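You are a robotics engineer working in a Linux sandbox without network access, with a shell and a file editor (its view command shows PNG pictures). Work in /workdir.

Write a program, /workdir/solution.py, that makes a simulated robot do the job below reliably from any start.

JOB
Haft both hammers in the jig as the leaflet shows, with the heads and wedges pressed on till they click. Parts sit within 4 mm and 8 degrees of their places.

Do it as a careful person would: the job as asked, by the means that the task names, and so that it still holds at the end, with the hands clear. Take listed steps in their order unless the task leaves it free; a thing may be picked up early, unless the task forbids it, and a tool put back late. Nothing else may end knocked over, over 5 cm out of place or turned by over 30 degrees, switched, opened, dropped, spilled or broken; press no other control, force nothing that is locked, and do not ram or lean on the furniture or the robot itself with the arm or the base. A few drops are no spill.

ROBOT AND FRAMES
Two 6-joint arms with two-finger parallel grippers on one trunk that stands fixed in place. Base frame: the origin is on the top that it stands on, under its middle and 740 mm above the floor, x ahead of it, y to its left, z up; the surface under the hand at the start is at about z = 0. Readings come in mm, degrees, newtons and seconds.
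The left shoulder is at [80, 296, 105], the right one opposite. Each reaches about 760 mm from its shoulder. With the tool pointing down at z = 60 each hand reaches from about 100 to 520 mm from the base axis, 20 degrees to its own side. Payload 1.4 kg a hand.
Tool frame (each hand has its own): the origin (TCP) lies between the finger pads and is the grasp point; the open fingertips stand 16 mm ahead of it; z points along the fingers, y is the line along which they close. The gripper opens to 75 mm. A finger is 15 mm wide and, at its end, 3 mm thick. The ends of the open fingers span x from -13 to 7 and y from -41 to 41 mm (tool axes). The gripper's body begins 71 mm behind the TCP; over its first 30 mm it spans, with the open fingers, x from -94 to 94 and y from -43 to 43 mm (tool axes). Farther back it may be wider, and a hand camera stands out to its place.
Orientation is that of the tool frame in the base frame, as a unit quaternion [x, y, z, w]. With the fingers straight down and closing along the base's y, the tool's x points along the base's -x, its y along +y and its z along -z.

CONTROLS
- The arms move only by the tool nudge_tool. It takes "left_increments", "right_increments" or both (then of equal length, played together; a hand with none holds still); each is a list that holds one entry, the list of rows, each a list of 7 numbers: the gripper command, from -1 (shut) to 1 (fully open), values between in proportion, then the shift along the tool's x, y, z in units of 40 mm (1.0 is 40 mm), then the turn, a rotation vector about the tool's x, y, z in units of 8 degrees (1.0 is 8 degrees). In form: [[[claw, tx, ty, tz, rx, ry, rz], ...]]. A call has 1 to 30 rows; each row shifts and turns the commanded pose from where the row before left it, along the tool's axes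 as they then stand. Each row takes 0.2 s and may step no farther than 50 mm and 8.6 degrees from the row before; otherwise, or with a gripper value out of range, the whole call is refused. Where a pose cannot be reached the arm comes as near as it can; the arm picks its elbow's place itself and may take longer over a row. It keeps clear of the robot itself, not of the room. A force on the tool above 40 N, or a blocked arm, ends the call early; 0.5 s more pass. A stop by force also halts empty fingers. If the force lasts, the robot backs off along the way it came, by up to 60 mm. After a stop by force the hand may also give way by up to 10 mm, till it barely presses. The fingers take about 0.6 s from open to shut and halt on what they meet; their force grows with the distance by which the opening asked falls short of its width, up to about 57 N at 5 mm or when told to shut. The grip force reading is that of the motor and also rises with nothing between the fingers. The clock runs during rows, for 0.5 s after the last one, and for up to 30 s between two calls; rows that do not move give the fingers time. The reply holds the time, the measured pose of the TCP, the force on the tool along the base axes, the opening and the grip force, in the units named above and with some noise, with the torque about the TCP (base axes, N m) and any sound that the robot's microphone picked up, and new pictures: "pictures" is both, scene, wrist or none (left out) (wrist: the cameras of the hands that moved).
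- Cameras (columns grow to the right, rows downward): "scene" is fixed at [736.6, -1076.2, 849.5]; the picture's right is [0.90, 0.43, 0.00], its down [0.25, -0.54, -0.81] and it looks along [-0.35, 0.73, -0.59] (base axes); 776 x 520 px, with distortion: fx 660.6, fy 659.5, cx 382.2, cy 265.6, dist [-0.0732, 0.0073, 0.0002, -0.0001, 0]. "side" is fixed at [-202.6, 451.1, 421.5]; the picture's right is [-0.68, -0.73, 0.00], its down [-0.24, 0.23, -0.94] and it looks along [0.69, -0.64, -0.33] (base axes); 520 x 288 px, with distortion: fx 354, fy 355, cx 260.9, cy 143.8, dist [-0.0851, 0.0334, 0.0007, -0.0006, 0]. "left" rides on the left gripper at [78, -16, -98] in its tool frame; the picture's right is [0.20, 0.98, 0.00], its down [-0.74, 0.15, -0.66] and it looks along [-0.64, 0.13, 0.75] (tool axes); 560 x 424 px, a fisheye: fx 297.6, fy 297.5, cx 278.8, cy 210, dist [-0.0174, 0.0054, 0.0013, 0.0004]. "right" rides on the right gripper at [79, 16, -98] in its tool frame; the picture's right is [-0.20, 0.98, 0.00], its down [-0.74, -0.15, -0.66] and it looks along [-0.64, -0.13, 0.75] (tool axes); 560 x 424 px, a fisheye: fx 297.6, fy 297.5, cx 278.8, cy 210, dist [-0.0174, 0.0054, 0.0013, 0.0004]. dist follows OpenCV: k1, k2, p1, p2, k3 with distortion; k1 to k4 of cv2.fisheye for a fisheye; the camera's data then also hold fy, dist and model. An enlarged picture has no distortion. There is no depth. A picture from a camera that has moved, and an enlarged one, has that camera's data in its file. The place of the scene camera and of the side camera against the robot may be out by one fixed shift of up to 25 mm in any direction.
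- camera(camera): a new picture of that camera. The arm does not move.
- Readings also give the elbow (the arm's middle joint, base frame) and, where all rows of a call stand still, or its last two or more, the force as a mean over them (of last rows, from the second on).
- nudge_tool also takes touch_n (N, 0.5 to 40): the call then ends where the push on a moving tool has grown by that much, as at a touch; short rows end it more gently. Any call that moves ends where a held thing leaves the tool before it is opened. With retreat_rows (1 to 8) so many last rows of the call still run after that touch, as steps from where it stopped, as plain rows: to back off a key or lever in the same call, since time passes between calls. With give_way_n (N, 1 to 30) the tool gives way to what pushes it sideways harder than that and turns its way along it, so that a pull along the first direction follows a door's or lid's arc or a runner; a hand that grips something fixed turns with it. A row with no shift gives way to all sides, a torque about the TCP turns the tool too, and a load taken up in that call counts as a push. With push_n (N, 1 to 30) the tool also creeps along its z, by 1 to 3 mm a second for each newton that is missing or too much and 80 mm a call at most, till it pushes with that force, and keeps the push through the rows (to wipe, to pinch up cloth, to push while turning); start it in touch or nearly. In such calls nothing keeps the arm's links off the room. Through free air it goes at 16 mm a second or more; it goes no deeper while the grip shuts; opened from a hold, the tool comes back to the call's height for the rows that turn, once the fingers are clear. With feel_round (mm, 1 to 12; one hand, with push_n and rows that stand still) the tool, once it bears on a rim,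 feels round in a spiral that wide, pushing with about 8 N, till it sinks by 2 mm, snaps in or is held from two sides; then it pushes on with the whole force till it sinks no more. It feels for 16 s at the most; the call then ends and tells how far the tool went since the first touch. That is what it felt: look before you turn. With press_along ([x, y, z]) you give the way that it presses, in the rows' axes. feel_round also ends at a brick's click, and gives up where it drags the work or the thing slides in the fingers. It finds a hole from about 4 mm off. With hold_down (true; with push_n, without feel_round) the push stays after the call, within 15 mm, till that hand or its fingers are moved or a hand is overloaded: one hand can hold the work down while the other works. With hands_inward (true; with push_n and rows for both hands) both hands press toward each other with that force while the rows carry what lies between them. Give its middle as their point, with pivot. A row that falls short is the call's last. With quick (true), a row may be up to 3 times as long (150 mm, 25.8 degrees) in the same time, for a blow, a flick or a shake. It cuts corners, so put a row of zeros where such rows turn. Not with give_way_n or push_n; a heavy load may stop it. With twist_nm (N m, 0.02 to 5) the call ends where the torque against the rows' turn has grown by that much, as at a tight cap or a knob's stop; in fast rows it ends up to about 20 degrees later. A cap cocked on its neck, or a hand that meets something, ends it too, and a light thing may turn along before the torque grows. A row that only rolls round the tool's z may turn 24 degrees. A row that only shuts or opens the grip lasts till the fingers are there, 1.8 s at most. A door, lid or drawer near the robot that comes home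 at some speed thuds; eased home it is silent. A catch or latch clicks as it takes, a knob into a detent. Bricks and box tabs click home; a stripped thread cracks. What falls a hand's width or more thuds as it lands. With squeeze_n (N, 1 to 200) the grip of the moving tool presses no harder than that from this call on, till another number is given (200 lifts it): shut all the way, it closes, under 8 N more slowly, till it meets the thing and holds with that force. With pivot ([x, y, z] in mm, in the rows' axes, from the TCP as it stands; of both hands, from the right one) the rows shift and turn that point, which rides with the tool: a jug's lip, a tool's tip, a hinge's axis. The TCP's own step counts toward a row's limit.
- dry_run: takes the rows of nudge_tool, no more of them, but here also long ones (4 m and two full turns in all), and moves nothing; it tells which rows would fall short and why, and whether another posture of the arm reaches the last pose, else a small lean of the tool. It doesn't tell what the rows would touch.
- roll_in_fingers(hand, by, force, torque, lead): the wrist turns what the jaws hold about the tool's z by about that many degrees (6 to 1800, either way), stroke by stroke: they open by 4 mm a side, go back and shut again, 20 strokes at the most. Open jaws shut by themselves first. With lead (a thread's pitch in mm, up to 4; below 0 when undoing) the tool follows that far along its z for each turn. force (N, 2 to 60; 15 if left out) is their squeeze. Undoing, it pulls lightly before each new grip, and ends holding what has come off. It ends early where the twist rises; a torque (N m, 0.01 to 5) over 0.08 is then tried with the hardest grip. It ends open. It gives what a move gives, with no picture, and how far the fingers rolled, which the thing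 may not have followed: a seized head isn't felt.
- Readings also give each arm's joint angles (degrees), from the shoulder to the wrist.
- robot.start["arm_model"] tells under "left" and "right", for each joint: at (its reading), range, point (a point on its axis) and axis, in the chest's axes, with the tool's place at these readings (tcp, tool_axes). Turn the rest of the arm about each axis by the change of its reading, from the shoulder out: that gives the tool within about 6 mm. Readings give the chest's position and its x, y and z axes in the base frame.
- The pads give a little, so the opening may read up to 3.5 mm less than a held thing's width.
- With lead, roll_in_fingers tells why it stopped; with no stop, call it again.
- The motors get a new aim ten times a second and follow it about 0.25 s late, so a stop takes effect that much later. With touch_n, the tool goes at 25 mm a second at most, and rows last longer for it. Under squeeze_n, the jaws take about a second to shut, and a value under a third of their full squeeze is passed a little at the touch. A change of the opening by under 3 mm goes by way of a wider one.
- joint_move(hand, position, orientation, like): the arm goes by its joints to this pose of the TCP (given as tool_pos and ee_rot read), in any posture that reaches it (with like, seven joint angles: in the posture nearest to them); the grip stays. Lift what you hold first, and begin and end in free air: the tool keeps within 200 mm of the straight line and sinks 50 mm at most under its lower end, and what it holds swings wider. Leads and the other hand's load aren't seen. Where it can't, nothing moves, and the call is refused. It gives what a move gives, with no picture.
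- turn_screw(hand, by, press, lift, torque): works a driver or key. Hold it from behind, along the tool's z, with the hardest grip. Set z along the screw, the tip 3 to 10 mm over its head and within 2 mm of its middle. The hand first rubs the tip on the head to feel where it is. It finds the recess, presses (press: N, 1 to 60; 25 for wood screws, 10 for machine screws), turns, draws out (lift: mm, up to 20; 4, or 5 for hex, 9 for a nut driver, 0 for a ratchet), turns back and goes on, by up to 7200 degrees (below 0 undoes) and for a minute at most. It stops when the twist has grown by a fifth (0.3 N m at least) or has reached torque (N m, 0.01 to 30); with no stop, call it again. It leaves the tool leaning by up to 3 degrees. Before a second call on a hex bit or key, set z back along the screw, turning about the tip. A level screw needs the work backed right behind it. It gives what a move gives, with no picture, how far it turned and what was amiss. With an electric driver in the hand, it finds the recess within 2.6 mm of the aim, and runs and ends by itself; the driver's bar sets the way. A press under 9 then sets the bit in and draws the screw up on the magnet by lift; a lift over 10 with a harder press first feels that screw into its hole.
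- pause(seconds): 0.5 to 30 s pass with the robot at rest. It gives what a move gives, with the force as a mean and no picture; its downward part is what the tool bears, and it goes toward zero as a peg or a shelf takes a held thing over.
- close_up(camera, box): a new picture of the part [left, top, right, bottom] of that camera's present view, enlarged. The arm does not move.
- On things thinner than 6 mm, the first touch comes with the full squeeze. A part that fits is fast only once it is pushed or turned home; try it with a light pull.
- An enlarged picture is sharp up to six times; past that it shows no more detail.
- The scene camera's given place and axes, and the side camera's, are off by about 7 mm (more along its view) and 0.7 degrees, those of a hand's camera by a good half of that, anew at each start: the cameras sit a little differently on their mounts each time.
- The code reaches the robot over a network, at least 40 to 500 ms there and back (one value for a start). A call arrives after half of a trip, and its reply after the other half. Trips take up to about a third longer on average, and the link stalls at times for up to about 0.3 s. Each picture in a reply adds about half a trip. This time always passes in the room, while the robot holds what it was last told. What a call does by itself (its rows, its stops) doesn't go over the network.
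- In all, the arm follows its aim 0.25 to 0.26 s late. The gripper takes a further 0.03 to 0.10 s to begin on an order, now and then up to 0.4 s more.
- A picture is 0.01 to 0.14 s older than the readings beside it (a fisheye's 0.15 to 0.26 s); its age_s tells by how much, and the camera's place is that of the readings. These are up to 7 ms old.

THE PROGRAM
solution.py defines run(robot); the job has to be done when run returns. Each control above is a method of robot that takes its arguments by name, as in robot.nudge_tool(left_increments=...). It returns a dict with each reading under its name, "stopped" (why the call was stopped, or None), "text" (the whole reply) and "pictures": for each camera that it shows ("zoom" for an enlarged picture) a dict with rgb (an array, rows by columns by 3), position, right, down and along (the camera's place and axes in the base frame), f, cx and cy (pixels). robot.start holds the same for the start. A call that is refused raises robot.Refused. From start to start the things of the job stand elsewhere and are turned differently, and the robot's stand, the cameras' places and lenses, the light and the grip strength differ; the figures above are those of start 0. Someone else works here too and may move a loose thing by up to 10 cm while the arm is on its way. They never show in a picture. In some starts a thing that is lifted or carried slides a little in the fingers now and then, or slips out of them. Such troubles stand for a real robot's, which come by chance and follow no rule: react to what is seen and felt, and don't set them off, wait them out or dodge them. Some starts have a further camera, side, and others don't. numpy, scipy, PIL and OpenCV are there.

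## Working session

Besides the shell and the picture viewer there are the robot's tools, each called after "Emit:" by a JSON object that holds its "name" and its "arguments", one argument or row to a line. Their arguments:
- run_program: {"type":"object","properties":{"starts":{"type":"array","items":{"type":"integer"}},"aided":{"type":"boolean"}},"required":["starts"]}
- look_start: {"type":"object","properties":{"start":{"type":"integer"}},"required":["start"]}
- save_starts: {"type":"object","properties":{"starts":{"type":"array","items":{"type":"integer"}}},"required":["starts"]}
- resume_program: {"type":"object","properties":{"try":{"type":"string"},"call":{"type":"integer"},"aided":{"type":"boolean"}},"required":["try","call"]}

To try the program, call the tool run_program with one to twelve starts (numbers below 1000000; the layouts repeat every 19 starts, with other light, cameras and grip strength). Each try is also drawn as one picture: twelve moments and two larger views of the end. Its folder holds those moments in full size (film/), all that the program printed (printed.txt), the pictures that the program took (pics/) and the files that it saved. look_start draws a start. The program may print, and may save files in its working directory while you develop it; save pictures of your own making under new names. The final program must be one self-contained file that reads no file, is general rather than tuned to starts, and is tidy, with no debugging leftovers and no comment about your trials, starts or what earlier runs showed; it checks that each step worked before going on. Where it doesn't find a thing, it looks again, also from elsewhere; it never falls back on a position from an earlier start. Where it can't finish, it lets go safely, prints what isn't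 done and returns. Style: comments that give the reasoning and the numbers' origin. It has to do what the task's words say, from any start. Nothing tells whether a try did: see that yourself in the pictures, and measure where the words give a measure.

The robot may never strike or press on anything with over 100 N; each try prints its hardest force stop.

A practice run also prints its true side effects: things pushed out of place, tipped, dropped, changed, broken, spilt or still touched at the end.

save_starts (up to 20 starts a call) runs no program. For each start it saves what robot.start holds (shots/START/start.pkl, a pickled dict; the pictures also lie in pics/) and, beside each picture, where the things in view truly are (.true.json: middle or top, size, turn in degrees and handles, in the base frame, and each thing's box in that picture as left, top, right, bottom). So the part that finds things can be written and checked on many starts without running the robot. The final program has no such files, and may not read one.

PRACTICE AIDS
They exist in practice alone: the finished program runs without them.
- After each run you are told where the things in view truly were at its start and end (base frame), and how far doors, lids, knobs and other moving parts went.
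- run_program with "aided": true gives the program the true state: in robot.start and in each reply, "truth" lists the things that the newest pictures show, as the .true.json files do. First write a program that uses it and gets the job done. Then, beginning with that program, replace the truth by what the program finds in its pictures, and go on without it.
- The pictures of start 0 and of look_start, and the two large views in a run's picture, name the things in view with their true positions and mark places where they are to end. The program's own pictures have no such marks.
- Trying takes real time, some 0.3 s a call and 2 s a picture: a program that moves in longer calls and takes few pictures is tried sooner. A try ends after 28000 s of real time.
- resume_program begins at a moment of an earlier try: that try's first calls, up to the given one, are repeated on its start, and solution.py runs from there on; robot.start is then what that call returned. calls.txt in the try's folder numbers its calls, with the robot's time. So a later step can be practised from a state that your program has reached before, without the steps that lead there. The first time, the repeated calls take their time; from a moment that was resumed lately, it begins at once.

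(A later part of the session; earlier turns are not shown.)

```bash
cd /workdir && cat src/80_job.py
```

```text
# ---------------------------------------------------------------------------
# Finding, taking and laying down
# ---------------------------------------------------------------------------

FORWARD = turn(z=90) @ LEVEL        # a level tool that points along y, closing along x
HOVER = 40.0    # from how far off a grasp is begun
ROLL = 10.0     # by how many degrees an oval shaft may roll between the pads


def hover(name):
    """A wedge needs less, and there is little room for the hand's camera behind the rack."""
    return 22.0 if "wedge" in name else HOVER


def gape(name):
    """By how much the jaws open wider than what they are to take."""
    return 15.0 if "wedge" in name else 22.0


def best_of(options, slack):
    """Of (cost, option) pairs, the best one that is possible: each mm or degree by which
    slack(option) falls short of 10 adds one to its cost."""
    best, least = None, np.inf
    for cost, option in sorted(options, key=lambda pair: pair[0]):
        if cost >= least:
            break
        spare = slack(option)
        if spare >= 0 and cost + max(10 - spare, 0) < least:
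            best, least = option, cost + max(10 - spare, 0)
    return best


def raised(T, by):
    return shift(z=by) @ T


def tip_at(T, tilt=0.0):
    """The tool pose with the fingertips' leading corner at T, the tool pitched about it."""
    return T @ turn(y=tilt) @ shift(6 * np.sign(tilt), 0, -16)


def around(point, size):
    return point + size * np.array(list(itertools.product((-0.7, 0.7), (-0.7, 0.7), (-1, 1))))


def squared(name, T):
    """A thing's pose T in the tool's frame, once the jaws have centred it and turned it true."""
    axis, long = np.argmax(np.abs(T[1, :3])), np.argmax(np.ptp(SHAPES[name].corners, axis=0))
    normal = T[:3, axis] * np.sign(T[1, axis])
    twist = unit(np.cross(normal, (0, 1, 0))) * angle_between(normal, np.array([0, 1.0, 0]))
    x, y, z = apply(T, np.where(np.arange(3) == long, inv(T)[:3, 3], SHAPES[name].middle))
    return shift(x, 0, z) @ turn(*twist) @ shift(-x, -y, -z) @ T


class Hands:
    """One arm works; the other one, the helper, lends its camera."""

    def __init__(self, robot):
        self.bench = bench = Bench(robot)
        self.belief = bench.belief
        self.cameras = {arm: Camera(bench, arm.hand, arm) for arm in bench.arms}
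        self.scene, self.scene_is_true = Camera(bench, "scene"), False
        self.main, self.attempt = bench.arms[0], 0
        self.work_with(self.main)

    def work_with(self, arm):
        self.arm, self.helper = sorted(self.bench.arms, key=lambda other: other is not arm)
        self.eye, self.side_eye = self.cameras[self.arm], self.cameras[self.helper]

    def go(self, arm, T):
        q, room = arm.solve(T)
        if room < 0:
            raise Trouble(f"the {arm.hand} arm cannot reach there")
        self.bench.travel(arm, q)

    def look_at(self, camera, target, azimuth=0, elevation=50, distance=250, roll=0, past=()):
        """Takes a hand's camera to about such a view of a point, clear of the things named
        in past. The azimuth counts from the line from the arm's foot."""
        arm, space = camera.arm, Space(self.bench, camera.arm)
        azimuth += heading(target - arm.foot)

        def slack(view):
            T = camera.aimed(target, *view)
            for name in past:
                back = inv(self.bench.place(name))
                if SHAPES[name].hides(apply(back @ T, camera.mount[:3, 3]), apply(back, [target]), 14).any():
                    return -1
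            return space.slack([T], 25)

        view = best_of([(abs(a) / 3 + abs(e) / 3 + abs(d) / 12 + abs(r) / 6,
                         (azimuth + a, elevation + e, distance + d, roll + r))
                        for a in (0, -10, 10, -20, 20, -32, 32, -45, 45) for e in (0, -12, 12, -24, 24)
                        for d in (0, -45, 50, 110, 190) for r in (0, -35, 35)], slack)
        if view:
            self.go(arm, camera.aimed(target, *view))
        return bool(view)

    def watch(self, names, point, size, cameras=None, least=0.6):
        """Looks closely at the things around a point, and returns those seen. It takes two
        views to tell depth, so the scene camera stands in for a hand's that misses something.
        What is held may have slid along the pads."""
        seen, whole = set(), 0
        for camera in cameras or [self.eye, self.side_eye] + [self.scene] * self.scene_is_true:
            if whole < 2 and camera.faces(point):
                camera.shoot(around(point, size))
                found = {name for name in names if camera.see(
                    name, [spread([5, 0.3, 5, 3, 6, 0.7], self.belief[name])] * (name == self.arm.held), least)}
                seen, whole = seen | found, whole + ({names[0], names[-1]} <= found)
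        return seen

    def spot_jig(self):
        """With both hands drawn in, clear of everything, looks about for the jig."""
        for swing, arm in itertools.product((FOLDED[0], 50, -10, 75, -35), self.bench.arms):
            arm.follow([np.r_[swing, FOLDED[1:]]], rest=2)
            if self.cameras[arm].find(["jig"]) or self.scene.find(["jig"]):
                return
        raise Lost("the jig was not found")

    def find_jig(self):
        """The arm nearer to the jig is the main one. Views of the jig then tell where the scene
        camera truly is and, from several postures, the joints' errors."""
        bench = self.bench
        for arm, camera in self.cameras.items():        # back first: the leaflet may be close ahead
            arm.follow([np.r_[arm.q[0], -15, 100, 75, 90, 0], np.r_[arm.q[0], FOLDED[1:]], FOLDED], rest=2)
            camera.shoot()
            camera.see_fingers()
        self.spot_jig()
        bench.site = bench.place("jig")
        middle = apply(bench.site, (0, 0, 40))
        self.main = min(bench.arms, key=lambda arm: norm(arm.foot - middle))
        self.work_with(self.main)
        self.scene.shoot(around(middle, 200))
        self.scene_is_true = bool(self.scene.see("jig", least=0.7))
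        views = [(self.eye, view) for view in ((0, 50, 280, 0), (-25, 45, 260, -70), (25, 45, 260, 70), (0, 22, 260, 0))]
        views += [(self.side_eye, view) for view in ((0, 40, 330, 50), (0, 30, 330, -40))]
        for camera, view in views:
            if self.look_at(camera, middle, *view):
                camera.shoot()
                camera.see("jig")
        bench.site = bench.place("jig")

    def find(self, wanted, lost_at=None):
        """Sweeps the table till the wanted things are found: where one was lost, around
        the jig, then all that the arms can reach. The scene camera follows each sweep."""
        bench, fallen = self.bench, lost_at is not None
        bench.forget(wanted)

        def missing():
            return [name for name in wanted if name not in bench.things]

        def rings(centre, radii, angles):
            return [centre + apply(turn(z=angle), (r, 0, 0)) for r in radii for angle in angles]

        by_jig = apply(bench.site, [(0, -130, 0), (220, -20, 0), (-220, -20, 0), (330, -60, 0), (-330, -60, 0), (0, -220, 0),
                                    (-250, -170, 0), (250, -170, 0), (320, 90, 0), (-320, 90, 0), (0, 100, 0)])
        sweeps = [(self.eye, 55, [lost_at * [1, 1, 0]])] if fallen else []
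        sweeps += [(self.eye, 55, by_jig), (self.side_eye, 50, by_jig)]
        sweeps += [(camera, 55, rings(camera.arm.foot, (450, 240), range(-80, 81, 40))) for camera in (self.eye, self.side_eye)]
        sweeps += [(self.eye, 35, by_jig)]
        for camera, elevation, targets in sweeps:
            bench.travel(self.helper if camera is self.eye else self.arm, FOLDED)
            for target in targets:
                if missing() and self.look_at(camera, target, 0, elevation, 320):
                    camera.find(missing(), fallen)
            if missing() and self.scene_is_true:
                self.scene.find(missing(), fallen)
            if not missing():
                return
        raise Lost(f"not found: {', '.join(missing())}")

    def room_to_take(self, name, width):
        """A function that tells the slack for a grasp of the thing at some pose."""
        bench = self.bench
        floor = RACK_TOP if name in bench.racked else lowest(name, bench.place(name)) + SUNK
        space = Space(bench, self.arm, ["table"], width + gape(name), without=[name], floor=floor)
        return lambda T: space.slack([T, raised(T, hover(name))], 3 if "wedge" in name else 5)

    def confirm(self, name):
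        """Checks that a thing still is where it was, since someone else works here too. From
        some sides a thing shows poorly, so less is asked once it has been searched for anew."""
        before = self.bench.place(name)
        self.eye.shoot(apply(before, SHAPES[name].corners))
        wider, leaning = [on_table(name, before, 4, 4)], self.eye.leaning(name, before)
        if name in STROKES and name not in self.bench.racked:
            wider.append(on_table(name, before, 8, 6) + (0 if leaning is None else leaning / 4))
        if not self.eye.see(name, wider, 0.7 + 0.05 * ("wedge" in name) - 0.1 * (self.attempt > 0)):
            raise Trouble(f"the {name} is not where it was")

    def touch_down(self, T):
        """Sets the fingertips on whatever they meet within 5 mm of the pose T, without pressing."""
        arm, tips = self.arm, (0, 0, 16)
        q = arm.solve(T)[0]
        down = arm.plumb(q, tips)
        arm.straight(arm.tool(q - 7 * down), 10)
        arm.settle(arm.tool(q - 6 * down), tips, (1.2, 1.2, 1.5, 1.5, 1.5, 1.5), 4)
        arm.follow([arm.goal + down * depth for depth in (3, 6, 8, 10)], 10, rest=1)
        arm.relax()

    def seize(self, name, grasp, width, away=UP):
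        """Grips a thing. grasp is the tool's pose in the thing's frame; the hand comes from away."""
        bench, arm = self.bench, self.arm

        def off(by):
            return shift(*by * away) @ bench.place(name) @ grasp

        arm.opening = width + gape(name)
        self.go(arm, off(hover(name)))
        for thing in ["rack"] * (name in bench.racked) + [name]:
            self.confirm(thing)
        arm.straight(off(hover(name) - 10))
        if "wedge" in name and bench.place(name)[2, 2] < 0.5:       # lying, it is only 4 mm high
            self.touch_down(off(0))
        else:
            arm.straight(off(1), 10)
            arm.settle(off(0), (0, 0, 12), (1.5, 1.5, 1.2, 1.5, 1.5, 1.5), 4)
        if norm(gap(off(0), arm.tool())[:3]) > 6:
            raise Trouble(f"something is in the way of the fingers at the {name}")
        in_hand = squared(name, inv(arm.tool()) @ bench.place(name))
        arm.grip(0)
        if not 0.6 * width - 1 < arm.width < width + 2:       # the pads give, and a shaft tapers
            raise Trouble(f"the jaws did not close on the {name}")
        arm.held = name
        bench.racked.discard(name)
        bench.put(name, in_hand, spread([1.5, 0.2, 1.5, 1.5, 2, 0.7], in_hand) + spread([0] * 5 + [0.7 * ROLL * ("shaft" in name)]))

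    def take(self, name, grasp, width):
        self.seize(name, grasp, width)
        self.arm.straight(raised(self.arm.tool(self.arm.goal), hover(name)), 10, rest=2)
        self.look_in_hand()

    def look_in_hand(self):
        name = self.arm.held
        self.watch([name], apply(self.bench.place(name), SHAPES[name].middle), SHAPES[name].radius, [self.eye])

    def let_go(self, wider):
        arm = self.arm
        arm.unload()
        arm.opening = min(arm.width + 1.5 + wider, 75)
        arm.follow([arm.q], rest=3)

    def lay_down(self, where, wider):
        """Lets go of the held thing at a pose on the table, or as near as the fingertips allow."""
        arm, name = self.arm, self.arm.held
        self.go(arm, raised(where @ inv(self.belief[name]), HOVER))
        self.look_in_hand()
        T = where @ inv(self.belief[name])
        T = raised(T, max(0, 2 - apply(T, [(x, y * arm.width, 16) for x in (-6, 6) for y in (-0.5, 0.5)])[:, 2].min()))
        arm.straight(raised(T, 4), 10)
        arm.settle(T, apply(self.belief[name], SHAPES[name].middle), (3, 3, 1, 2, 2, 2), 3)
        self.let_go(wider)

    def free_spots(self, near):
        """Poses on the table within easy reach, at a cost that grows with the way from a point."""
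        foot, from_jig = self.main.foot, inv(self.bench.site)
        points = [foot + apply(turn(z=a), (r, 0, 0)) for r in (230, 270, 310, 350, 400) for a in range(-80, 81, 10)]
        return [(norm(p - near) / 60 + abs(norm(p - foot) - 310) / 30, shift(*p) @ turn(z=yaw))
                for p in points if p[0] > 130 and abs(p[1]) < 560 and apply(from_jig, p)[1] < 70
                for yaw in range(0, 360, 30)]

    def put_aside(self):
        """Lays the held thing on any free spot, any way up that the hand can manage."""
        arm, name = self.arm, self.arm.held
        space, to_tool = Space(self.bench, arm, ["table"], arm.width + gape(name)), inv(self.belief[name])
        ways = [(abs(pitch) / 3 + bool(roll), on_floor(SHAPES[name], turn(y=pitch) @ turn(x=roll) @ lying_poses(name)[0]))
                for roll in (0, 90, 180, 270) for pitch in (0, -15, 15, -30, 30)]
        options = [(cost + more, spot @ way) for cost, spot in self.free_spots(arm.tool()[:3, 3]) for more, way in ways]
        where = best_of(options, lambda T: space.slack([T @ to_tool, raised(T @ to_tool, HOVER)], 8))
        if where is None:
            raise Trouble(f"there is no room to lay the {name} down")
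        self.lay_down(where, gape(name))

    def with_either_arm(self, plan):
        """What plan() comes to for the main arm or, failing that, for the other one."""
        way = plan()
        if way is None:
            self.work_with(self.helper)
            self.bench.travel(self.helper, FOLDED)
            way = plan()
        return way

    def move(self, name, grasps, width, then, side=0, topple=0):
        """Takes a thing by the best of some grasps and lays it, rolled by side degrees from how
        it lies as a rule, on a free spot where then(its pose) leaves slack. With topple (1 or
        -1) it gets there by a quarter roll that way: it is set on an edge at 57 degrees, well
        past the 45 at which a square block tips over."""
        bench, lying = self.bench, self.bench.place(name)
        release, rest = [on_floor(SHAPES[name], turn(x=roll) @ lying_poses(name)[0]) for roll in (side - 33 * topple, side)]
        rest = shift(y=-15 * topple) @ rest
        wider, leave = (1.5, shift(z=-HOVER)) if topple else (gape(name), np.eye(4))
        spots = self.free_spots(lying[:3, 3])

        def plan():
            to_take, left = self.room_to_take(name, width), grasps
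            for _ in range(6):
                grasp = best_of(left, lambda grasp: to_take(lying @ grasp))
                if grasp is None:
                    return None
                left = [pair for pair in left if norm(gap(pair[1], grasp)[3:]) > 12]
                in_hand = squared(name, inv(grasp))
                space = Space(bench, self.arm, ["table"], width + wider, (name, in_hand))

                def slack(spot):
                    T = spot @ release @ inv(in_hand)
                    room = space.slack([T, T @ leave, raised(T, HOVER)], 8)
                    return room if room < 0 else min(room, then(spot @ rest))

                spot = best_of(spots, slack)
                if spot is not None:
                    return grasp, spot

        way = self.with_either_arm(plan)
        if way is None:
            raise Awkward(f"neither arm can take the {name} as it lies")
        self.take(name, way[0], width)
        self.lay_down(way[1] @ release, wider)
        self.arm.straight(self.arm.tool() @ leave if topple else raised(self.arm.tool(), HOVER), 6)
        bench.put(name, way[1] @ rest, on_table(name, way[1] @ rest, 4, 4))
        self.work_with(self.main)
        bench.travel(self.helper, FOLDED)

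    def sweep(self, name):
        """Pushes a thing along with the shut fingertips, toward where there is most room. That
        gets it out of a corner or off a ledge, and knocks a standing wedge flat. Returns
        whether there was room for it."""
        bench, solid, T = self.bench, SHAPES[name], self.bench.place(name)
        middle = apply(T, solid.middle)
        floor = bench.ground(middle[None])[0]
        strokes = []
        for yaw, aside in itertools.product(range(0, 360, 15), (0, -0.35, 0.35)):
            frame = shift(*middle[:2], floor) @ turn(z=yaw) @ shift(aside * solid.radius)
            behind = apply(inv(frame) @ T, solid.corners)[:, 1].min()
            ends = frame @ shift(y=behind - 11), frame @ shift(y=behind + 45)
            if bench.ground(ends[0][None, :3, 3])[0] != floor:
                continue
            reached = apply(frame, (0, 50, 10))
            cost = (8 * abs(aside) + 10 * norm(T[:2, 0]) * ("wedge" in name) * (1 - abs(frame[:3, 1] @ T[:3, 0]))
                    - min(bench.room_at(reached, name), 50) / 2 + abs(norm(reached - self.main.foot) - 310) / 10)
            strokes += [(cost + abs(tilt) / 4, [tip_at(end @ turn(z=flip) @ DOWN, tilt) for end in ends])
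                        for flip in (0, 180) for tilt in (0, -20, 20, -40, 40)]

        def plan():
            space = Space(bench, self.arm, ["table"], 4, without=[name], floor=floor)
            return best_of(strokes, lambda ends: space.slack(
                [raised(between(*ends, share), height) for share in (0, 0.5, 1) for height in (0, HOVER)], 2))

        way = self.with_either_arm(plan)
        if way is None:
            self.work_with(self.main)
            return False
        arm = self.arm
        arm.opening = 4
        self.go(arm, raised(way[0], HOVER))
        self.touch_down(way[0])
        arm.straight(raised(way[1], arm.tool()[2, 3] - way[0][2, 3] - 1), 6)
        arm.straight(raised(way[1], HOVER))
        bench.put(name, shift(*0.8 * (way[1] - way[0])[:3, 3]) @ T, on_table(name, T, 20, 20))
        self.work_with(self.main)
        return True

    def slide_rack(self, spots, then=lambda T: 10):
        """Moves the rack, just clear of the table, to the best of some spots that leaves slack."""
        bench, arm, start = self.bench, self.arm, self.bench.place("rack")
        bench.forget(bench.racked)
        to_take = self.room_to_take("rack", 40)
        grasps = [(abs(tilt) / 10 + abs(x) / 5, shift(x) @ turn(z=yaw) @ tip_at(shift(z=5) @ DOWN, tilt))
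                  for x in (0, -26, 26) for yaw in (0, 180) for tilt in (0, -20, 20)]
        grasps = [(cost, grasp) for cost, grasp in grasps if to_take(start @ grasp) >= 0]

        def on_the_way(spot, grasp):
            room = to_take(spot @ grasp)
            if room < 0:
                return room
            way = [between(start @ grasp, spot @ grasp, share) for share in np.linspace(0.2, 1, 9)]
            return min(room, Space(bench, arm, ["table"], 40, ("rack", inv(grasp))).slack(way) + 5)

        def grasp_for(spot):
            return best_of(grasps, lambda grasp: on_the_way(spot, grasp))

        def slack(spot):
            room = then(spot)
            grasp = None if room < 0 else grasp_for(spot)
            return -1 if grasp is None else min(room, on_the_way(spot, grasp))

        spot = best_of(spots, slack)
        try:
            if spot is None:
                raise Trouble("there is no better place for the rack")
            grasp = grasp_for(spot)
            self.seize("rack", grasp, 40)
            for T in (raised(start, 6), raised(spot, 6), raised(spot, 2)):
                arm.straight(T @ inv(self.belief["rack"]))
            arm.settle(spot @ inv(self.belief["rack"]), (0, 0, 12), (2, 2, 1, 2, 2, 2), 3)
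            self.let_go(gape("rack"))
            arm.straight(raised(arm.tool(), HOVER))
            bench.put("rack", spot, on_table("rack", spot, 3, 3))
            self.confirm("rack")
        finally:
            bench.place_wedges()
```

```bash
cd /workdir && cat src/90_job.py
```

```text
# ---------------------------------------------------------------------------
# The job
# ---------------------------------------------------------------------------

class Job(Hands):
    def __init__(self, robot):
        super().__init__(robot)
        self.done, self.rack_was = [], None
        self.to_rack = None     # while a wedge is on its way back to the rack: how it is to stand there

    def seat(self, name):
        """The pose at which a part is home. A head takes the jig's direction, as its eye
        lets it turn a little on the tenon."""
        hammer, jig = HAMMER_OF[name], self.bench.place("jig")
        if name == hammer.shaft:
            return jig @ shift(hammer.socket, 0, SOCKET_FLOOR)
        if name == hammer.wedge and self.to_rack is not None:
            return self.bench.pocket(name) @ self.to_rack
        top = self.bench.place(hammer.shaft) @ shift(z=hammer.length)
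        if name == hammer.head:
            return pose(apply(top, (0, 0, -hammer.head_height / 2)), jig[:3, :3])
        return top @ shift(z=-SLOT_DEPTH)

    def miss(self, name):
        return gap(self.seat(name), self.bench.place(name))

    def is_in(self, name):
        """Whether a part is at least started into its place."""
        miss = self.miss(name)
        return norm(miss[:2]) < 6 and -STROKES[name] < miss[2] < STROKES[name] - 1

    def leading_point(self, name):
        return np.array([0, 0, SHAPES[name].corners[:, 2].min()])

    def over(self, name, height):
        """The tool pose that holds a part so high above where it first touches."""
        return raised(self.seat(name), STROKES[name] + height) @ inv(self.belief[name])

    def enter(self, name, beside, size, within, elevation):
        """Starts the held part into its place among the things beside it, to within so many
        mm. The last 2 mm and the first few inside are left to one joint, which the others
        cannot spoil. If it still catches on the rim, places round about are tried."""
        arm, tip = self.arm, self.leading_point(name)

        def mouth():
            return apply(raised(self.seat(name), STROKES[name]), tip)

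        def look():
            seen = self.watch([*beside, name], mouth() + 8 * UP, size)
            if beside[0] not in seen:
                raise Trouble(f"the {beside[0]} is not where it was")
            return apply(self.belief[name], tip)

        self.go(arm, self.over(name, 25))
        for azimuth, ring in ((0, 0), (40, 1.5 * within), (-40, 3 * within)):
            self.look_at(self.side_eye, mouth(), azimuth, elevation, 280,
                         past=[other for other in self.bench.things if other not in (name, *beside)])
            for height in (12, 4):
                look()
                arm.straight(self.over(name, height), 10, rest=2)
            for aside in [(0, 0), *oval(ring, ring, 6 if ring else 1)]:
                point = look()
                q = arm.solve(shift(*aside) @ self.over(name, 0))[0]
                down = arm.plumb(q, point)
                arm.settle(arm.tool(q - 2 * down), point, (within, within, 1.0, 1.5, 1.5, 2), 8)
                arm.follow([arm.goal + down * depth for depth in (2, 4, 6, 8, 9)], 10, rest=1)
                if mouth()[2] - apply(arm.tool(), point)[2] > 3.5:
                    return
                arm.goal = arm.q
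                arm.follow([arm.q - 4 * down], 10, rest=1)
            arm.straight(self.over(name, 25))
            self.belief.loosen(name, spread([1.5, 0.3, 1.5, 1, 1, 1], self.belief[name]))
        raise Trouble(f"the {name} did not go in")

    def lower(self, name, stride):
        """Lowers the held part toward its seat and turns it true, each stride from where the
        last one has left it, so that no strain builds up."""
        arm, tip, short = self.arm, self.leading_point(name), np.inf
        while True:
            T = self.seat(name)
            off = apply(self.bench.place(name), tip) - apply(T, tip)
            if short - off[2] < 1 or off[2] < 1.5 and short < np.inf:
                return
            arm.goal, short = arm.q, off[2]
            arm.straight(shift(*off - min(stride, short) * UP) @ T @ inv(self.belief[name]), 6)

    def press(self, name, q, point, most=32, way=-UP):
        """From the joint angles q, presses with a point of the tool, harder and harder, till the
        part clicks or the arm can do no more."""
        arm = self.arm
        arm.goal, arm.lead, most = q, np.zeros(6), min(most, arm.might(q, way, point))
        with contextlib.suppress(Trouble):
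            for force in [*range(4, most, 4), most]:
                if name not in self.bench.clicked:
                    arm.follow([q], 14, force * unit(way), point, rest=1)
        arm.follow([arm.q], 14, rest=2)

    def release(self, name):
        """Lets go of a part in its place and draws the hand back."""
        bench, arm = self.bench, self.arm
        self.let_go(gape(name))
        bench.put(name, lambda: self.seat(name), spread([0.5, 0.5, 3, 1, 1, 4]))
        if self.to_rack is not None:
            self.to_rack = None
            bench.racked.add(name)
            bench.place_wedges()
        arm.straight(raised(arm.tool(), HOVER) if "wedge" in name else arm.tool() @ shift(z=-HOVER))

    def sits(self, name):
        """Of the 4 mm and 8 degrees allowed, some are kept for the error of measuring; fewer
        if a part has been set anew and is still no better."""
        miss, (mm, degrees) = self.miss(name), (2.5, 5) if self.attempt < 3 else (3.3, 7)
        return norm(miss[:3]) < mm and norm(miss[3:]) < degrees

    def measure(self, name, beside, size):
        """Looks how a part sits in its place."""
        top = apply(self.seat(name), (0, 0, SHAPES[name].corners[:, 2].max() - size / 4))
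        if name not in self.watch([*beside, name], top, size):
            self.look_at(self.eye, top, 0, 25, 170)
            if name not in self.watch([*beside, name], top, size):
                raise Trouble(f"the {name} is not seen in its place")

    def check(self, name):
        """Judges a part as it has been measured. A wedge that has clicked is fast as it is."""
        clicked, miss = name in self.bench.clicked, self.miss(name)
        if not (clicked or "shaft" in name or self.attempt >= 3 and miss[2] < 0.7):
            raise Trouble(f"the {name} has not clicked")
        if not (self.sits(name) or clicked and "wedge" in name):
            raise Trouble(f"the {name} sits {norm(miss[:3]):.1f} mm and {norm(miss[3:]):.1f} degrees off")

    def stand_shaft(self, name):
        bench, arm, hammer = self.bench, self.arm, HAMMER_OF[name]

        def grasp_at(height, tilt):
            return tip_at(shift(0, hammer.butt[1] / 2 - 3.5, height) @ FORWARD, tilt)

        def see_slot(camera):
            """An oval's outline tells little of how it is turned; the slot in its top tells it well."""
            top = apply(bench.place(name), (0, 0, hammer.length - 8))
            self.look_at(camera, top, 0, 40, 190)
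            self.watch([name], top, 25, [camera])

        width, seat, standing = hammer.butt[0] - 1.5, self.seat(name), self.is_in(name)
        if bench.place(name)[2, 1] > 0.5:
            bench.put(name, lambda: bench.place(name) @ turn(z=180), 0.0)
        to_take, at_jig = self.room_to_take(name, width), Space(bench, arm, opening=width + gape(name), without=[name])

        def slack(grasp):
            way = [seat @ turn(z=roll) @ grasp @ shift(z=-back) for roll in (-ROLL, ROLL) for back in (0, HOVER / 2, HOVER)]
            return at_jig.slack([raised(seat @ grasp, STROKES[name] + 25), *way], 3)

        # A low grasp with the tool nose down lets the hand's camera see the butt.
        grasps = [(abs(tilt - 15) / 4 + abs(height - 85) / 10, grasp_at(height, tilt))
                  for tilt in range(-25, 36, 5) for height in range(85, 165, 10)]
        grasp = best_of(grasps, slack)
        if grasp is None:
            raise Trouble("the jig is out of reach")
        if standing:
            self.seize(name, grasp, width, -(seat @ grasp)[:3, 2])
            see_slot(self.side_eye)
        else:
            direct = best_of(grasps, lambda grasp: min(to_take(bench.place(name) @ grasp), slack(grasp)))
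            if direct is None:      # it lies too far out, or the wrong way round
                self.move(name, [(abs(tilt) / 8 + abs(height - 115) / 10, grasp_at(height, tilt) @ turn(z=flip))
                                 for tilt in range(-40, 41, 10) for height in range(55, 170, 20) for flip in (0, 180)],
                          width, lambda T: to_take(T @ grasp))
            self.take(name, grasp if direct is None else direct, width)
            self.go(arm, self.over(name, 25))
            see_slot(self.side_eye)
            self.enter(name, ["jig"], 45, 0.6, 28)
        self.lower(name, 12)
        self.release(name)
        self.watch([name], apply(seat, (0, 0, 150)), 150)
        self.look_at(self.eye, apply(seat, (0, 0, hammer.length - 8)), 0, 30, 150)
        self.measure(name, [], 25)
        self.check(name)

    def lay_ready(self, name, grasp):
        """Gets a head to lie on its side, the one that is to face the leaflet, where the hand
        can take it by a grasp. From any other side it is toppled there."""
        bench, hammer = self.bench, HAMMER_OF[name]
        to_take = self.room_to_take(name, hammer.head_height)
        while True:
            side = 90 * round(heading(bench.place(name)[2, [2, 1]]) / 90)
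            if side == -90 and to_take(bench.place(name) @ grasp) >= 0:
                return
            topple = {-90: 0, 0: -1, 90: -1}.get(side, 1)
            after = wrap(side + 90 * topple)
            grasps = [(abs(pitch) / 6 + abs(roll) / 2, turn(x=-side) @ turn(z=yaw) @ tip_at(
                shift(-4 + pitch / 6, 0, 9.5 - hammer.head_height / 2 + abs(roll) / 6) @ DOWN @ turn(x=roll), pitch))
                      for yaw in (0, 180) for pitch in range(-45, 36, 5) for roll in (0, -8, 8, -16, 16, -24, 24)]
            self.move(name, grasps, hammer.head_height if side % 180 else hammer.head_width,
                      lambda T: to_take(T @ grasp) if after == -90 else 10, after, topple)
            if after == -90:
                return

    def mount_head(self, name):
        """The wrist cannot point down at the height of the shafts' tops, so a head has to come
        in a level hand, held by its eye faces. For that it is taken as it lies on its side."""
        bench, hammer = self.bench, HAMMER_OF[name]
        grasp = tip_at(shift(-27, hammer.head_width / 2 - 3.5) @ turn(x=-90))
        if self.is_in(name):
            self.seize(name, grasp, hammer.head_height, -self.seat(name)[:3, 1])
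        else:
            self.lay_ready(name, grasp)
            self.take(name, grasp, hammer.head_height)
            self.enter(name, [hammer.shaft], 55, 0.4, -6)
        self.lower(name, 8)
        self.press(name, self.arm.q, self.belief[name][:3, 3], 8)
        self.release(name)
        self.belief.loosen(hammer.shaft, spread([0.3, 0.3, 0.3, 0.5, 0.5, 3]))
        if name not in bench.clicked:
            self.drive_home(name)
        self.measure(name, [hammer.shaft], 70)
        if name not in bench.clicked and self.miss(name)[2] < 2:
            self.seize(name, grasp, hammer.head_height, -self.seat(name)[:3, 1])
            self.pull(name)
            self.measure(name, [hammer.shaft], 70)
        self.check(name)

    def pull(self, name):
        """Lifts a head that has gone all the way down without a click. If the shaft comes with
        it, it is fast after all. If not, it has turned over in a fall, which does not show."""
        bench, arm, shaft = self.bench, self.arm, HAMMER_OF[name].shaft
        home, neck = arm.tool(), apply(self.seat(name), (0, 0, 10))
        arm.straight(self.over(name, 10), 6, rest=2)
        self.belief.loosen(shaft, spread([1, 1, 25, 1, 1, 3]))
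        seen = self.watch([shaft], neck, 70)
        fast = self.miss(shaft)[2] > 15
        bench.put(shaft, lambda: self.seat(shaft), spread([0.5, 0.5, 0.3, 0.5, 0.5, 4]))
        if seen and not fast:
            bench.put(name, lambda: self.belief[name] @ turn(x=180), 0.0)
            raise Trouble(f"the {name} is upside down")
        if fast:
            bench.clicked.add(name)
        arm.straight(home, 6)
        self.release(name)

    def drive_home(self, name):
        """A tight head takes some 20 N, more than a level hand can give. So the fingertips press
        from above, on either side of the eye, where the tenon does not come through. Pushing
        a little away from the robot as well eases the wrist."""
        arm, hammer, tips = self.arm, HAMMER_OF[name], np.array([6, 0, 16.0])
        opening = 0.85 * hammer.butt[0]
        space = Space(self.bench, arm, [name, hammer.shaft], opening)

        def on_top(hold, height=0):
            return raised(self.seat(name) @ hold, hammer.head_height / 2 + height)

        holds = [(abs(yaw) / 10, turn(z=90 + yaw) @ tip_at(DOWN, tilt)) for yaw in range(-30, 31, 10) for tilt in range(-60, -24, 5)]
        hold = best_of([(cost - arm.might(arm.solve(on_top(hold))[0], -UP, tips), hold) for cost, hold in holds],
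                       lambda hold: space.slack([on_top(hold), on_top(hold, 35)]))
        if hold is None:
            raise Trouble(f"the top of the {name} is out of reach")
        arm.opening = opening
        self.go(arm, on_top(hold, 35))
        if name not in self.watch([hammer.shaft, name], self.seat(name)[:3, 3], 65) or not self.is_in(name):
            raise Trouble(f"the {name} is not seen on its shaft")
        arm.straight(on_top(hold, 15), 10, rest=2)
        arm.settle(on_top(hold, 14), tips, (1, 1, 2, 2, 2, 2), 3)
        arm.straight(on_top(hold), 8)
        q, ahead = arm.goal, unit(on_top(hold)[:3, 2] * [1, 1, 0])
        for lean in (0, 0.15, 0.15):
            self.press(name, q, tips, way=lean * ahead - UP)
        arm.straight(on_top(hold, HOVER))
        self.belief.loosen(name, spread([0.3, 0.3, 4, 0.5, 0.5, 3]))
        self.belief.loosen(hammer.shaft, spread([0.3, 0.3, 0.3, 0.5, 0.5, 3]))

    def shift_rack(self, then):
        """Slides the rack to the nearest place T where then(T, space) leaves a good slack."""
        bench, rack = self.bench, self.bench.place("rack")
        self.rack_was = rack if self.rack_was is None else self.rack_was
        space = Space(bench, self.arm, ["table"], 13 + gape("wedge"), without=["rack", *bench.racked])
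        self.slide_rack([(np.hypot(x, y) / 20 + abs(yaw) / 15, shift(x, y) @ rack @ turn(z=yaw))
                         for x in range(-160, 161, 20) for y in range(-160, 161, 20) for yaw in (0, -20, 20)],
                        lambda T: then(T, space))

    def make_room(self, name):
        """Takes the rack away from a thing that it hems in."""
        place = self.bench.place(name)[:2, 3]
        if norm(self.bench.place("rack")[:2, 3] - place) > 100:
            raise Lost(f"the {name} is out of reach")
        self.bench.travel(self.helper, FOLDED)
        self.shift_rack(lambda T, space: norm(T[:2, 3] - place) - 120)

    def rack_wedge(self, name):
        """A fallen wedge can only be pinched by its edges, and a hand that holds it so cannot
        reach the slot. It is stood in the rack again. Standing it up turns the hand by a right
        angle, which the table allows only from about half of that, one way or the other."""
        bench, arm, width = self.bench, self.arm, np.ptp(SHAPES[name].corners[:, 1])

        def pinch(tilt, yaw, at=WEDGE_LENGTH - 7):      # with the fingertips on the table
            return shift(2.3, 0, at) @ turn(y=-90) @ turn(z=yaw) @ tip_at(DOWN, tilt)

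        def to_stand(option, rack, space):
            T = rack @ shift(HAMMER_OF[name].slot, 0, RACK_FLOOR) @ option[1] @ option[0]
            return space.slack([T, raised(T, HOVER)], 1)

        def possible(options):
            space = Space(bench, arm, ["rack"], width + gape(name), without=[name])
            return [(cost, option) for cost, option in options if to_stand(option, bench.place("rack"), space) >= 0]

        def best_option():
            to_take = self.room_to_take(name, width)
            return best_of(options, lambda option: to_take(bench.place(name) @ option[0]))

        if not arm.held:
            if abs(bench.place(name)[2, 0]) < 0.95:
                raise Awkward(f"the {name} does not lie flat")
            options = [(0, (pinch(*way), turn(z=flip))) for way in ((-42, 180), (-45, 180), (30, 0), (32, 0)) for flip in (0, 180)]
            if not possible(options):
                self.shift_rack(lambda T, space: max(to_stand(option, T, space) for _, option in options) - 2)
            options = possible(options)
            if not best_option():
                to_take = self.room_to_take(name, width)
                self.move(name, [(abs(tilt) / 8, pinch(tilt, yaw, WEDGE_LENGTH / 2)) for tilt in range(-40, 31, 10) for yaw in (0, 180)],
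                          width, lambda T: max([to_take(T @ option[0]) for _, option in options], default=-1))
            option = best_option()
            if not option:
                raise Trouble(f"the {name} cannot be taken as it lies")
            self.to_rack = option[1]
            self.take(name, option[0], width)
        if not self.is_in(name):
            self.enter(name, ["rack"], 45, 0.7, 30)
        self.lower(name, 6)
        self.release(name)

    def set_wedge(self, name):
        """A wedge is taken by its flat faces, with the tool already tilted as far as it has to
        be up at the head. Where the rack stands too near the arm's foot for that, it is moved."""
        bench, arm, hammer = self.bench, self.arm, HAMMER_OF[name]
        if self.to_rack is not None or not (arm.held or name in bench.racked or self.is_in(name)):
            self.rack_wedge(name)
        seat, at_jig = self.seat(name), Space(bench, arm, [hammer.head, hammer.shaft], 4 + gape(name), without=[name])
        grasps = [(abs(tilt + 45) / 4, turn(z=90) @ tip_at(shift(z=WEDGE_LENGTH - 10) @ DOWN, tilt))
                  for tilt in range(-60, -24, 5)]
        grasps = [(cost, grasp) for cost, grasp in grasps if at_jig.slack([seat @ grasp, raised(seat @ grasp, HOVER)]) > 0
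                  and arm.might(arm.solve(seat @ grasp)[0], -UP, (0, 0, 10)) >= 15]
        if not grasps:
            raise Trouble("the jig is out of reach")
        options = [(cost, (turn(z=flip), grasp)) for cost, grasp in grasps for flip in (0, 180)]

        def best_option():
            to_take = self.room_to_take(name, 4)
            return best_of(options, lambda option: to_take(bench.place(name) @ option[0] @ option[1]))

        def from_rack(rack, space):
            return min(max(space.slack([T, raised(T, hover(name))]) for T in (
                rack @ shift(HAMMER_OF[wedge].slot, 0, RACK_FLOOR) @ flip @ grasp for _, (flip, grasp) in options))
                for wedge in bench.racked) - 6

        if self.is_in(name) and not arm.held:
            self.seize(name, min(grasps, key=lambda pair: pair[0])[1], 4)
        elif not arm.held:
            option = best_option() or self.shift_rack(from_rack) or best_option()
            if not option:
                raise Trouble(f"the {name} is out of reach")
            bench.put(name, lambda: bench.place(name) @ option[0], 0.0)
            self.take(name, option[1], 4)
        if not self.is_in(name):
            self.enter(name, [hammer.head, hammer.shaft], 35, 0.7, 25)
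        self.lower(name, 6)
        self.press(name, arm.q, self.belief[name][:3, 3])
        self.release(name)
        self.measure(name, [hammer.head, hammer.shaft], 40)
        self.check(name)

    def return_rack(self, _):
        self.slide_rack([(np.hypot(x, y) / 2, shift(x, y) @ self.rack_was) for x in (-15, 0, 15) for y in (-15, 0, 15)])

    def free_hand(self):
        """After a mishap: leaves what is held in a safe place and gets the hand clear. Only a
        wedge stays in the hand, since it is hard to pick up from the table."""
        arm = self.arm
        with contextlib.suppress(Trouble):
            arm.follow([arm.q], rest=2)     # tells whether the load is still there
        if arm.held in STROKES and self.is_in(arm.held):
            self.release(arm.held)
        elif arm.held and "wedge" not in arm.held:
            self.put_aside()
        elif not arm.held and arm.opening == 0:     # the jaws may have caught something all the same
            self.let_go(10)
        space = Space(self.bench, arm)
        if space.clearance(arm.q) < 15:
            ways = [raised(arm.tool() @ shift(z=-back), up) for back, up in ((0, 30), (30, 0), (20, 20), (0, 0))]
            with contextlib.suppress(Trouble):
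                arm.straight(max(ways[:1 if arm.held else None], key=lambda T: space.slack([T])), 10)
        self.work_with(self.main)

    def check_jig(self):
        """If the jig has been moved, finds it again. The parts in it have gone with it."""
        bench, before = self.bench, self.bench.place("jig")
        middle = apply(before, (0, 0, 40))
        for camera in [self.scene] * self.scene_is_true + [self.side_eye]:
            if camera is self.scene or self.look_at(camera, middle, 0, 40, 330):
                camera.shoot(around(middle, 150))
                if camera.see("jig", [on_table("jig", before, 5, 3)], 0.7):
                    break
        else:
            for arm in bench.arms:
                bench.travel(arm, FOLDED)
            things = bench.things
            bench.forget(["jig", *self.done])
            try:
                self.spot_jig()
            finally:
                bench.things = things
        for name in self.done:
            bench.put(name, lambda: self.seat(name), spread([0.4, 0.4, 0.3, 0.4, 0.4, 4]))

    def is_at(self, name, place):
        """Looks whether a part is at place(), or a little higher. The rim of an empty slot looks
        like the top of a wedge that is sunk into it."""
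        top = apply(place(), (0, 0, SHAPES[name].corners[:, 2].max()))
        self.bench.put(name, lambda: raised(place(), 3), spread([0.7, 0.7, 4, 3, 3, 4]))
        self.look_at(self.eye, top, 0, 25, 200)
        seen = self.watch([name], top, min(1.5 * SHAPES[name].radius, 60), least=0.75 if "wedge" in name else 0.6)
        return name in seen and gap(place(), self.bench.place(name))[2] > -3

    def recover(self, name, trouble):
        """Finds out where a part has got to: into its place, into the rack or onto the table."""
        bench = self.bench
        self.free_hand()
        if isinstance(trouble, Awkward) and not self.sweep(name):
            self.make_room(name)
        self.check_jig()
        if self.arm.held and self.to_rack is None:
            return
        last = bench.place(name)

        def is_near(place):
            off = (last - place())[:3, 3]
            return norm(off[:2]) < 30 and off[2] > -15 and abs(last[2, 2]) > 0.7

        if not self.arm.held and name in STROKES:
            self.to_rack = None
            if is_near(lambda: self.seat(name)) and self.is_at(name, lambda: self.seat(name)):
                return
        if name == "rack" or "wedge" in name:
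            at_rack = name != "rack" and is_near(lambda: bench.pocket(name))
            bench.forget({*bench.racked, name} - {self.arm.held})
            self.find(["rack"], bench.place("rack")[:3, 3])
            if name == "rack" or self.arm.held:
                return
            if at_rack and self.is_at(name, lambda: bench.pocket(name)):
                bench.racked.add(name)
                return
            bench.racked.discard(name)
        self.find([name], last[:3, 3])
        if "head" in name and bench.place(name)[2, 1:3] @ last[2, 1:3] < -0.5:     # likely, the same side is still up
            bench.put(name, lambda: bench.place(name) @ turn(x=180), 0.0)

    def insist(self, step, name):
        troubles = []
        for self.attempt in range(14):
            try:
                if troubles:
                    self.recover(name, troubles[-1])
                self.bench.travel(self.helper, FOLDED)
                self.bench.listen_for = name
                return step(name)
            except Trouble as trouble:
                print(f"Trouble with the {name}: {trouble}.")
                troubles.append(trouble)
                if sum(isinstance(trouble, Lost) for trouble in troubles) == 2:
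                    break
        raise Trouble(f"the {name} could not be put in its place")

    def do(self):
        """The leaflet's order: both shafts, both heads, both wedges. The hammer farther from
        the helper comes first each time, so that the other does not block its view."""
        self.find_jig()
        self.find(["rack"] + [name for hammer in HAMMERS for name in (hammer.shaft, hammer.head)])
        hammers = sorted(HAMMERS, key=lambda hammer: -norm(self.seat(hammer.shaft)[:3, 3] - self.helper.foot))
        for k, step in enumerate((self.stand_shaft, self.mount_head, self.set_wedge)):
            for hammer in hammers:
                self.insist(step, hammer[k])
                self.done.append(hammer[k])
        for hammer in hammers:      # pressing the wedge may have turned a hammer in its socket
            if abs(self.miss(hammer.head)[5]) > 6:
                self.insist(self.mount_head, hammer.head)

    def clear_up(self):
        self.free_hand()
        if self.arm.held:
            self.put_aside()
            self.free_hand()
        if self.rack_was is not None:
            self.insist(self.return_rack, "rack")

    def withdraw(self):
        for _ in range(3):
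            with contextlib.suppress(Trouble):
                self.free_hand()
                for arm in (self.helper, self.arm):
                    self.bench.travel(arm, FOLDED)
                return
        raise Trouble("the hands could not be drawn back")


def run(robot):
    job = Job(robot)
    for part in (job.do, job.clear_up, job.withdraw):
        try:
            part()
        except Trouble as trouble:
            print(f"Stopped: {trouble}.")
    left = [name for name in STROKES if name not in job.done]
    print(f"Not done: {', '.join(left)}." if left else "Both hammers are hafted.")
```

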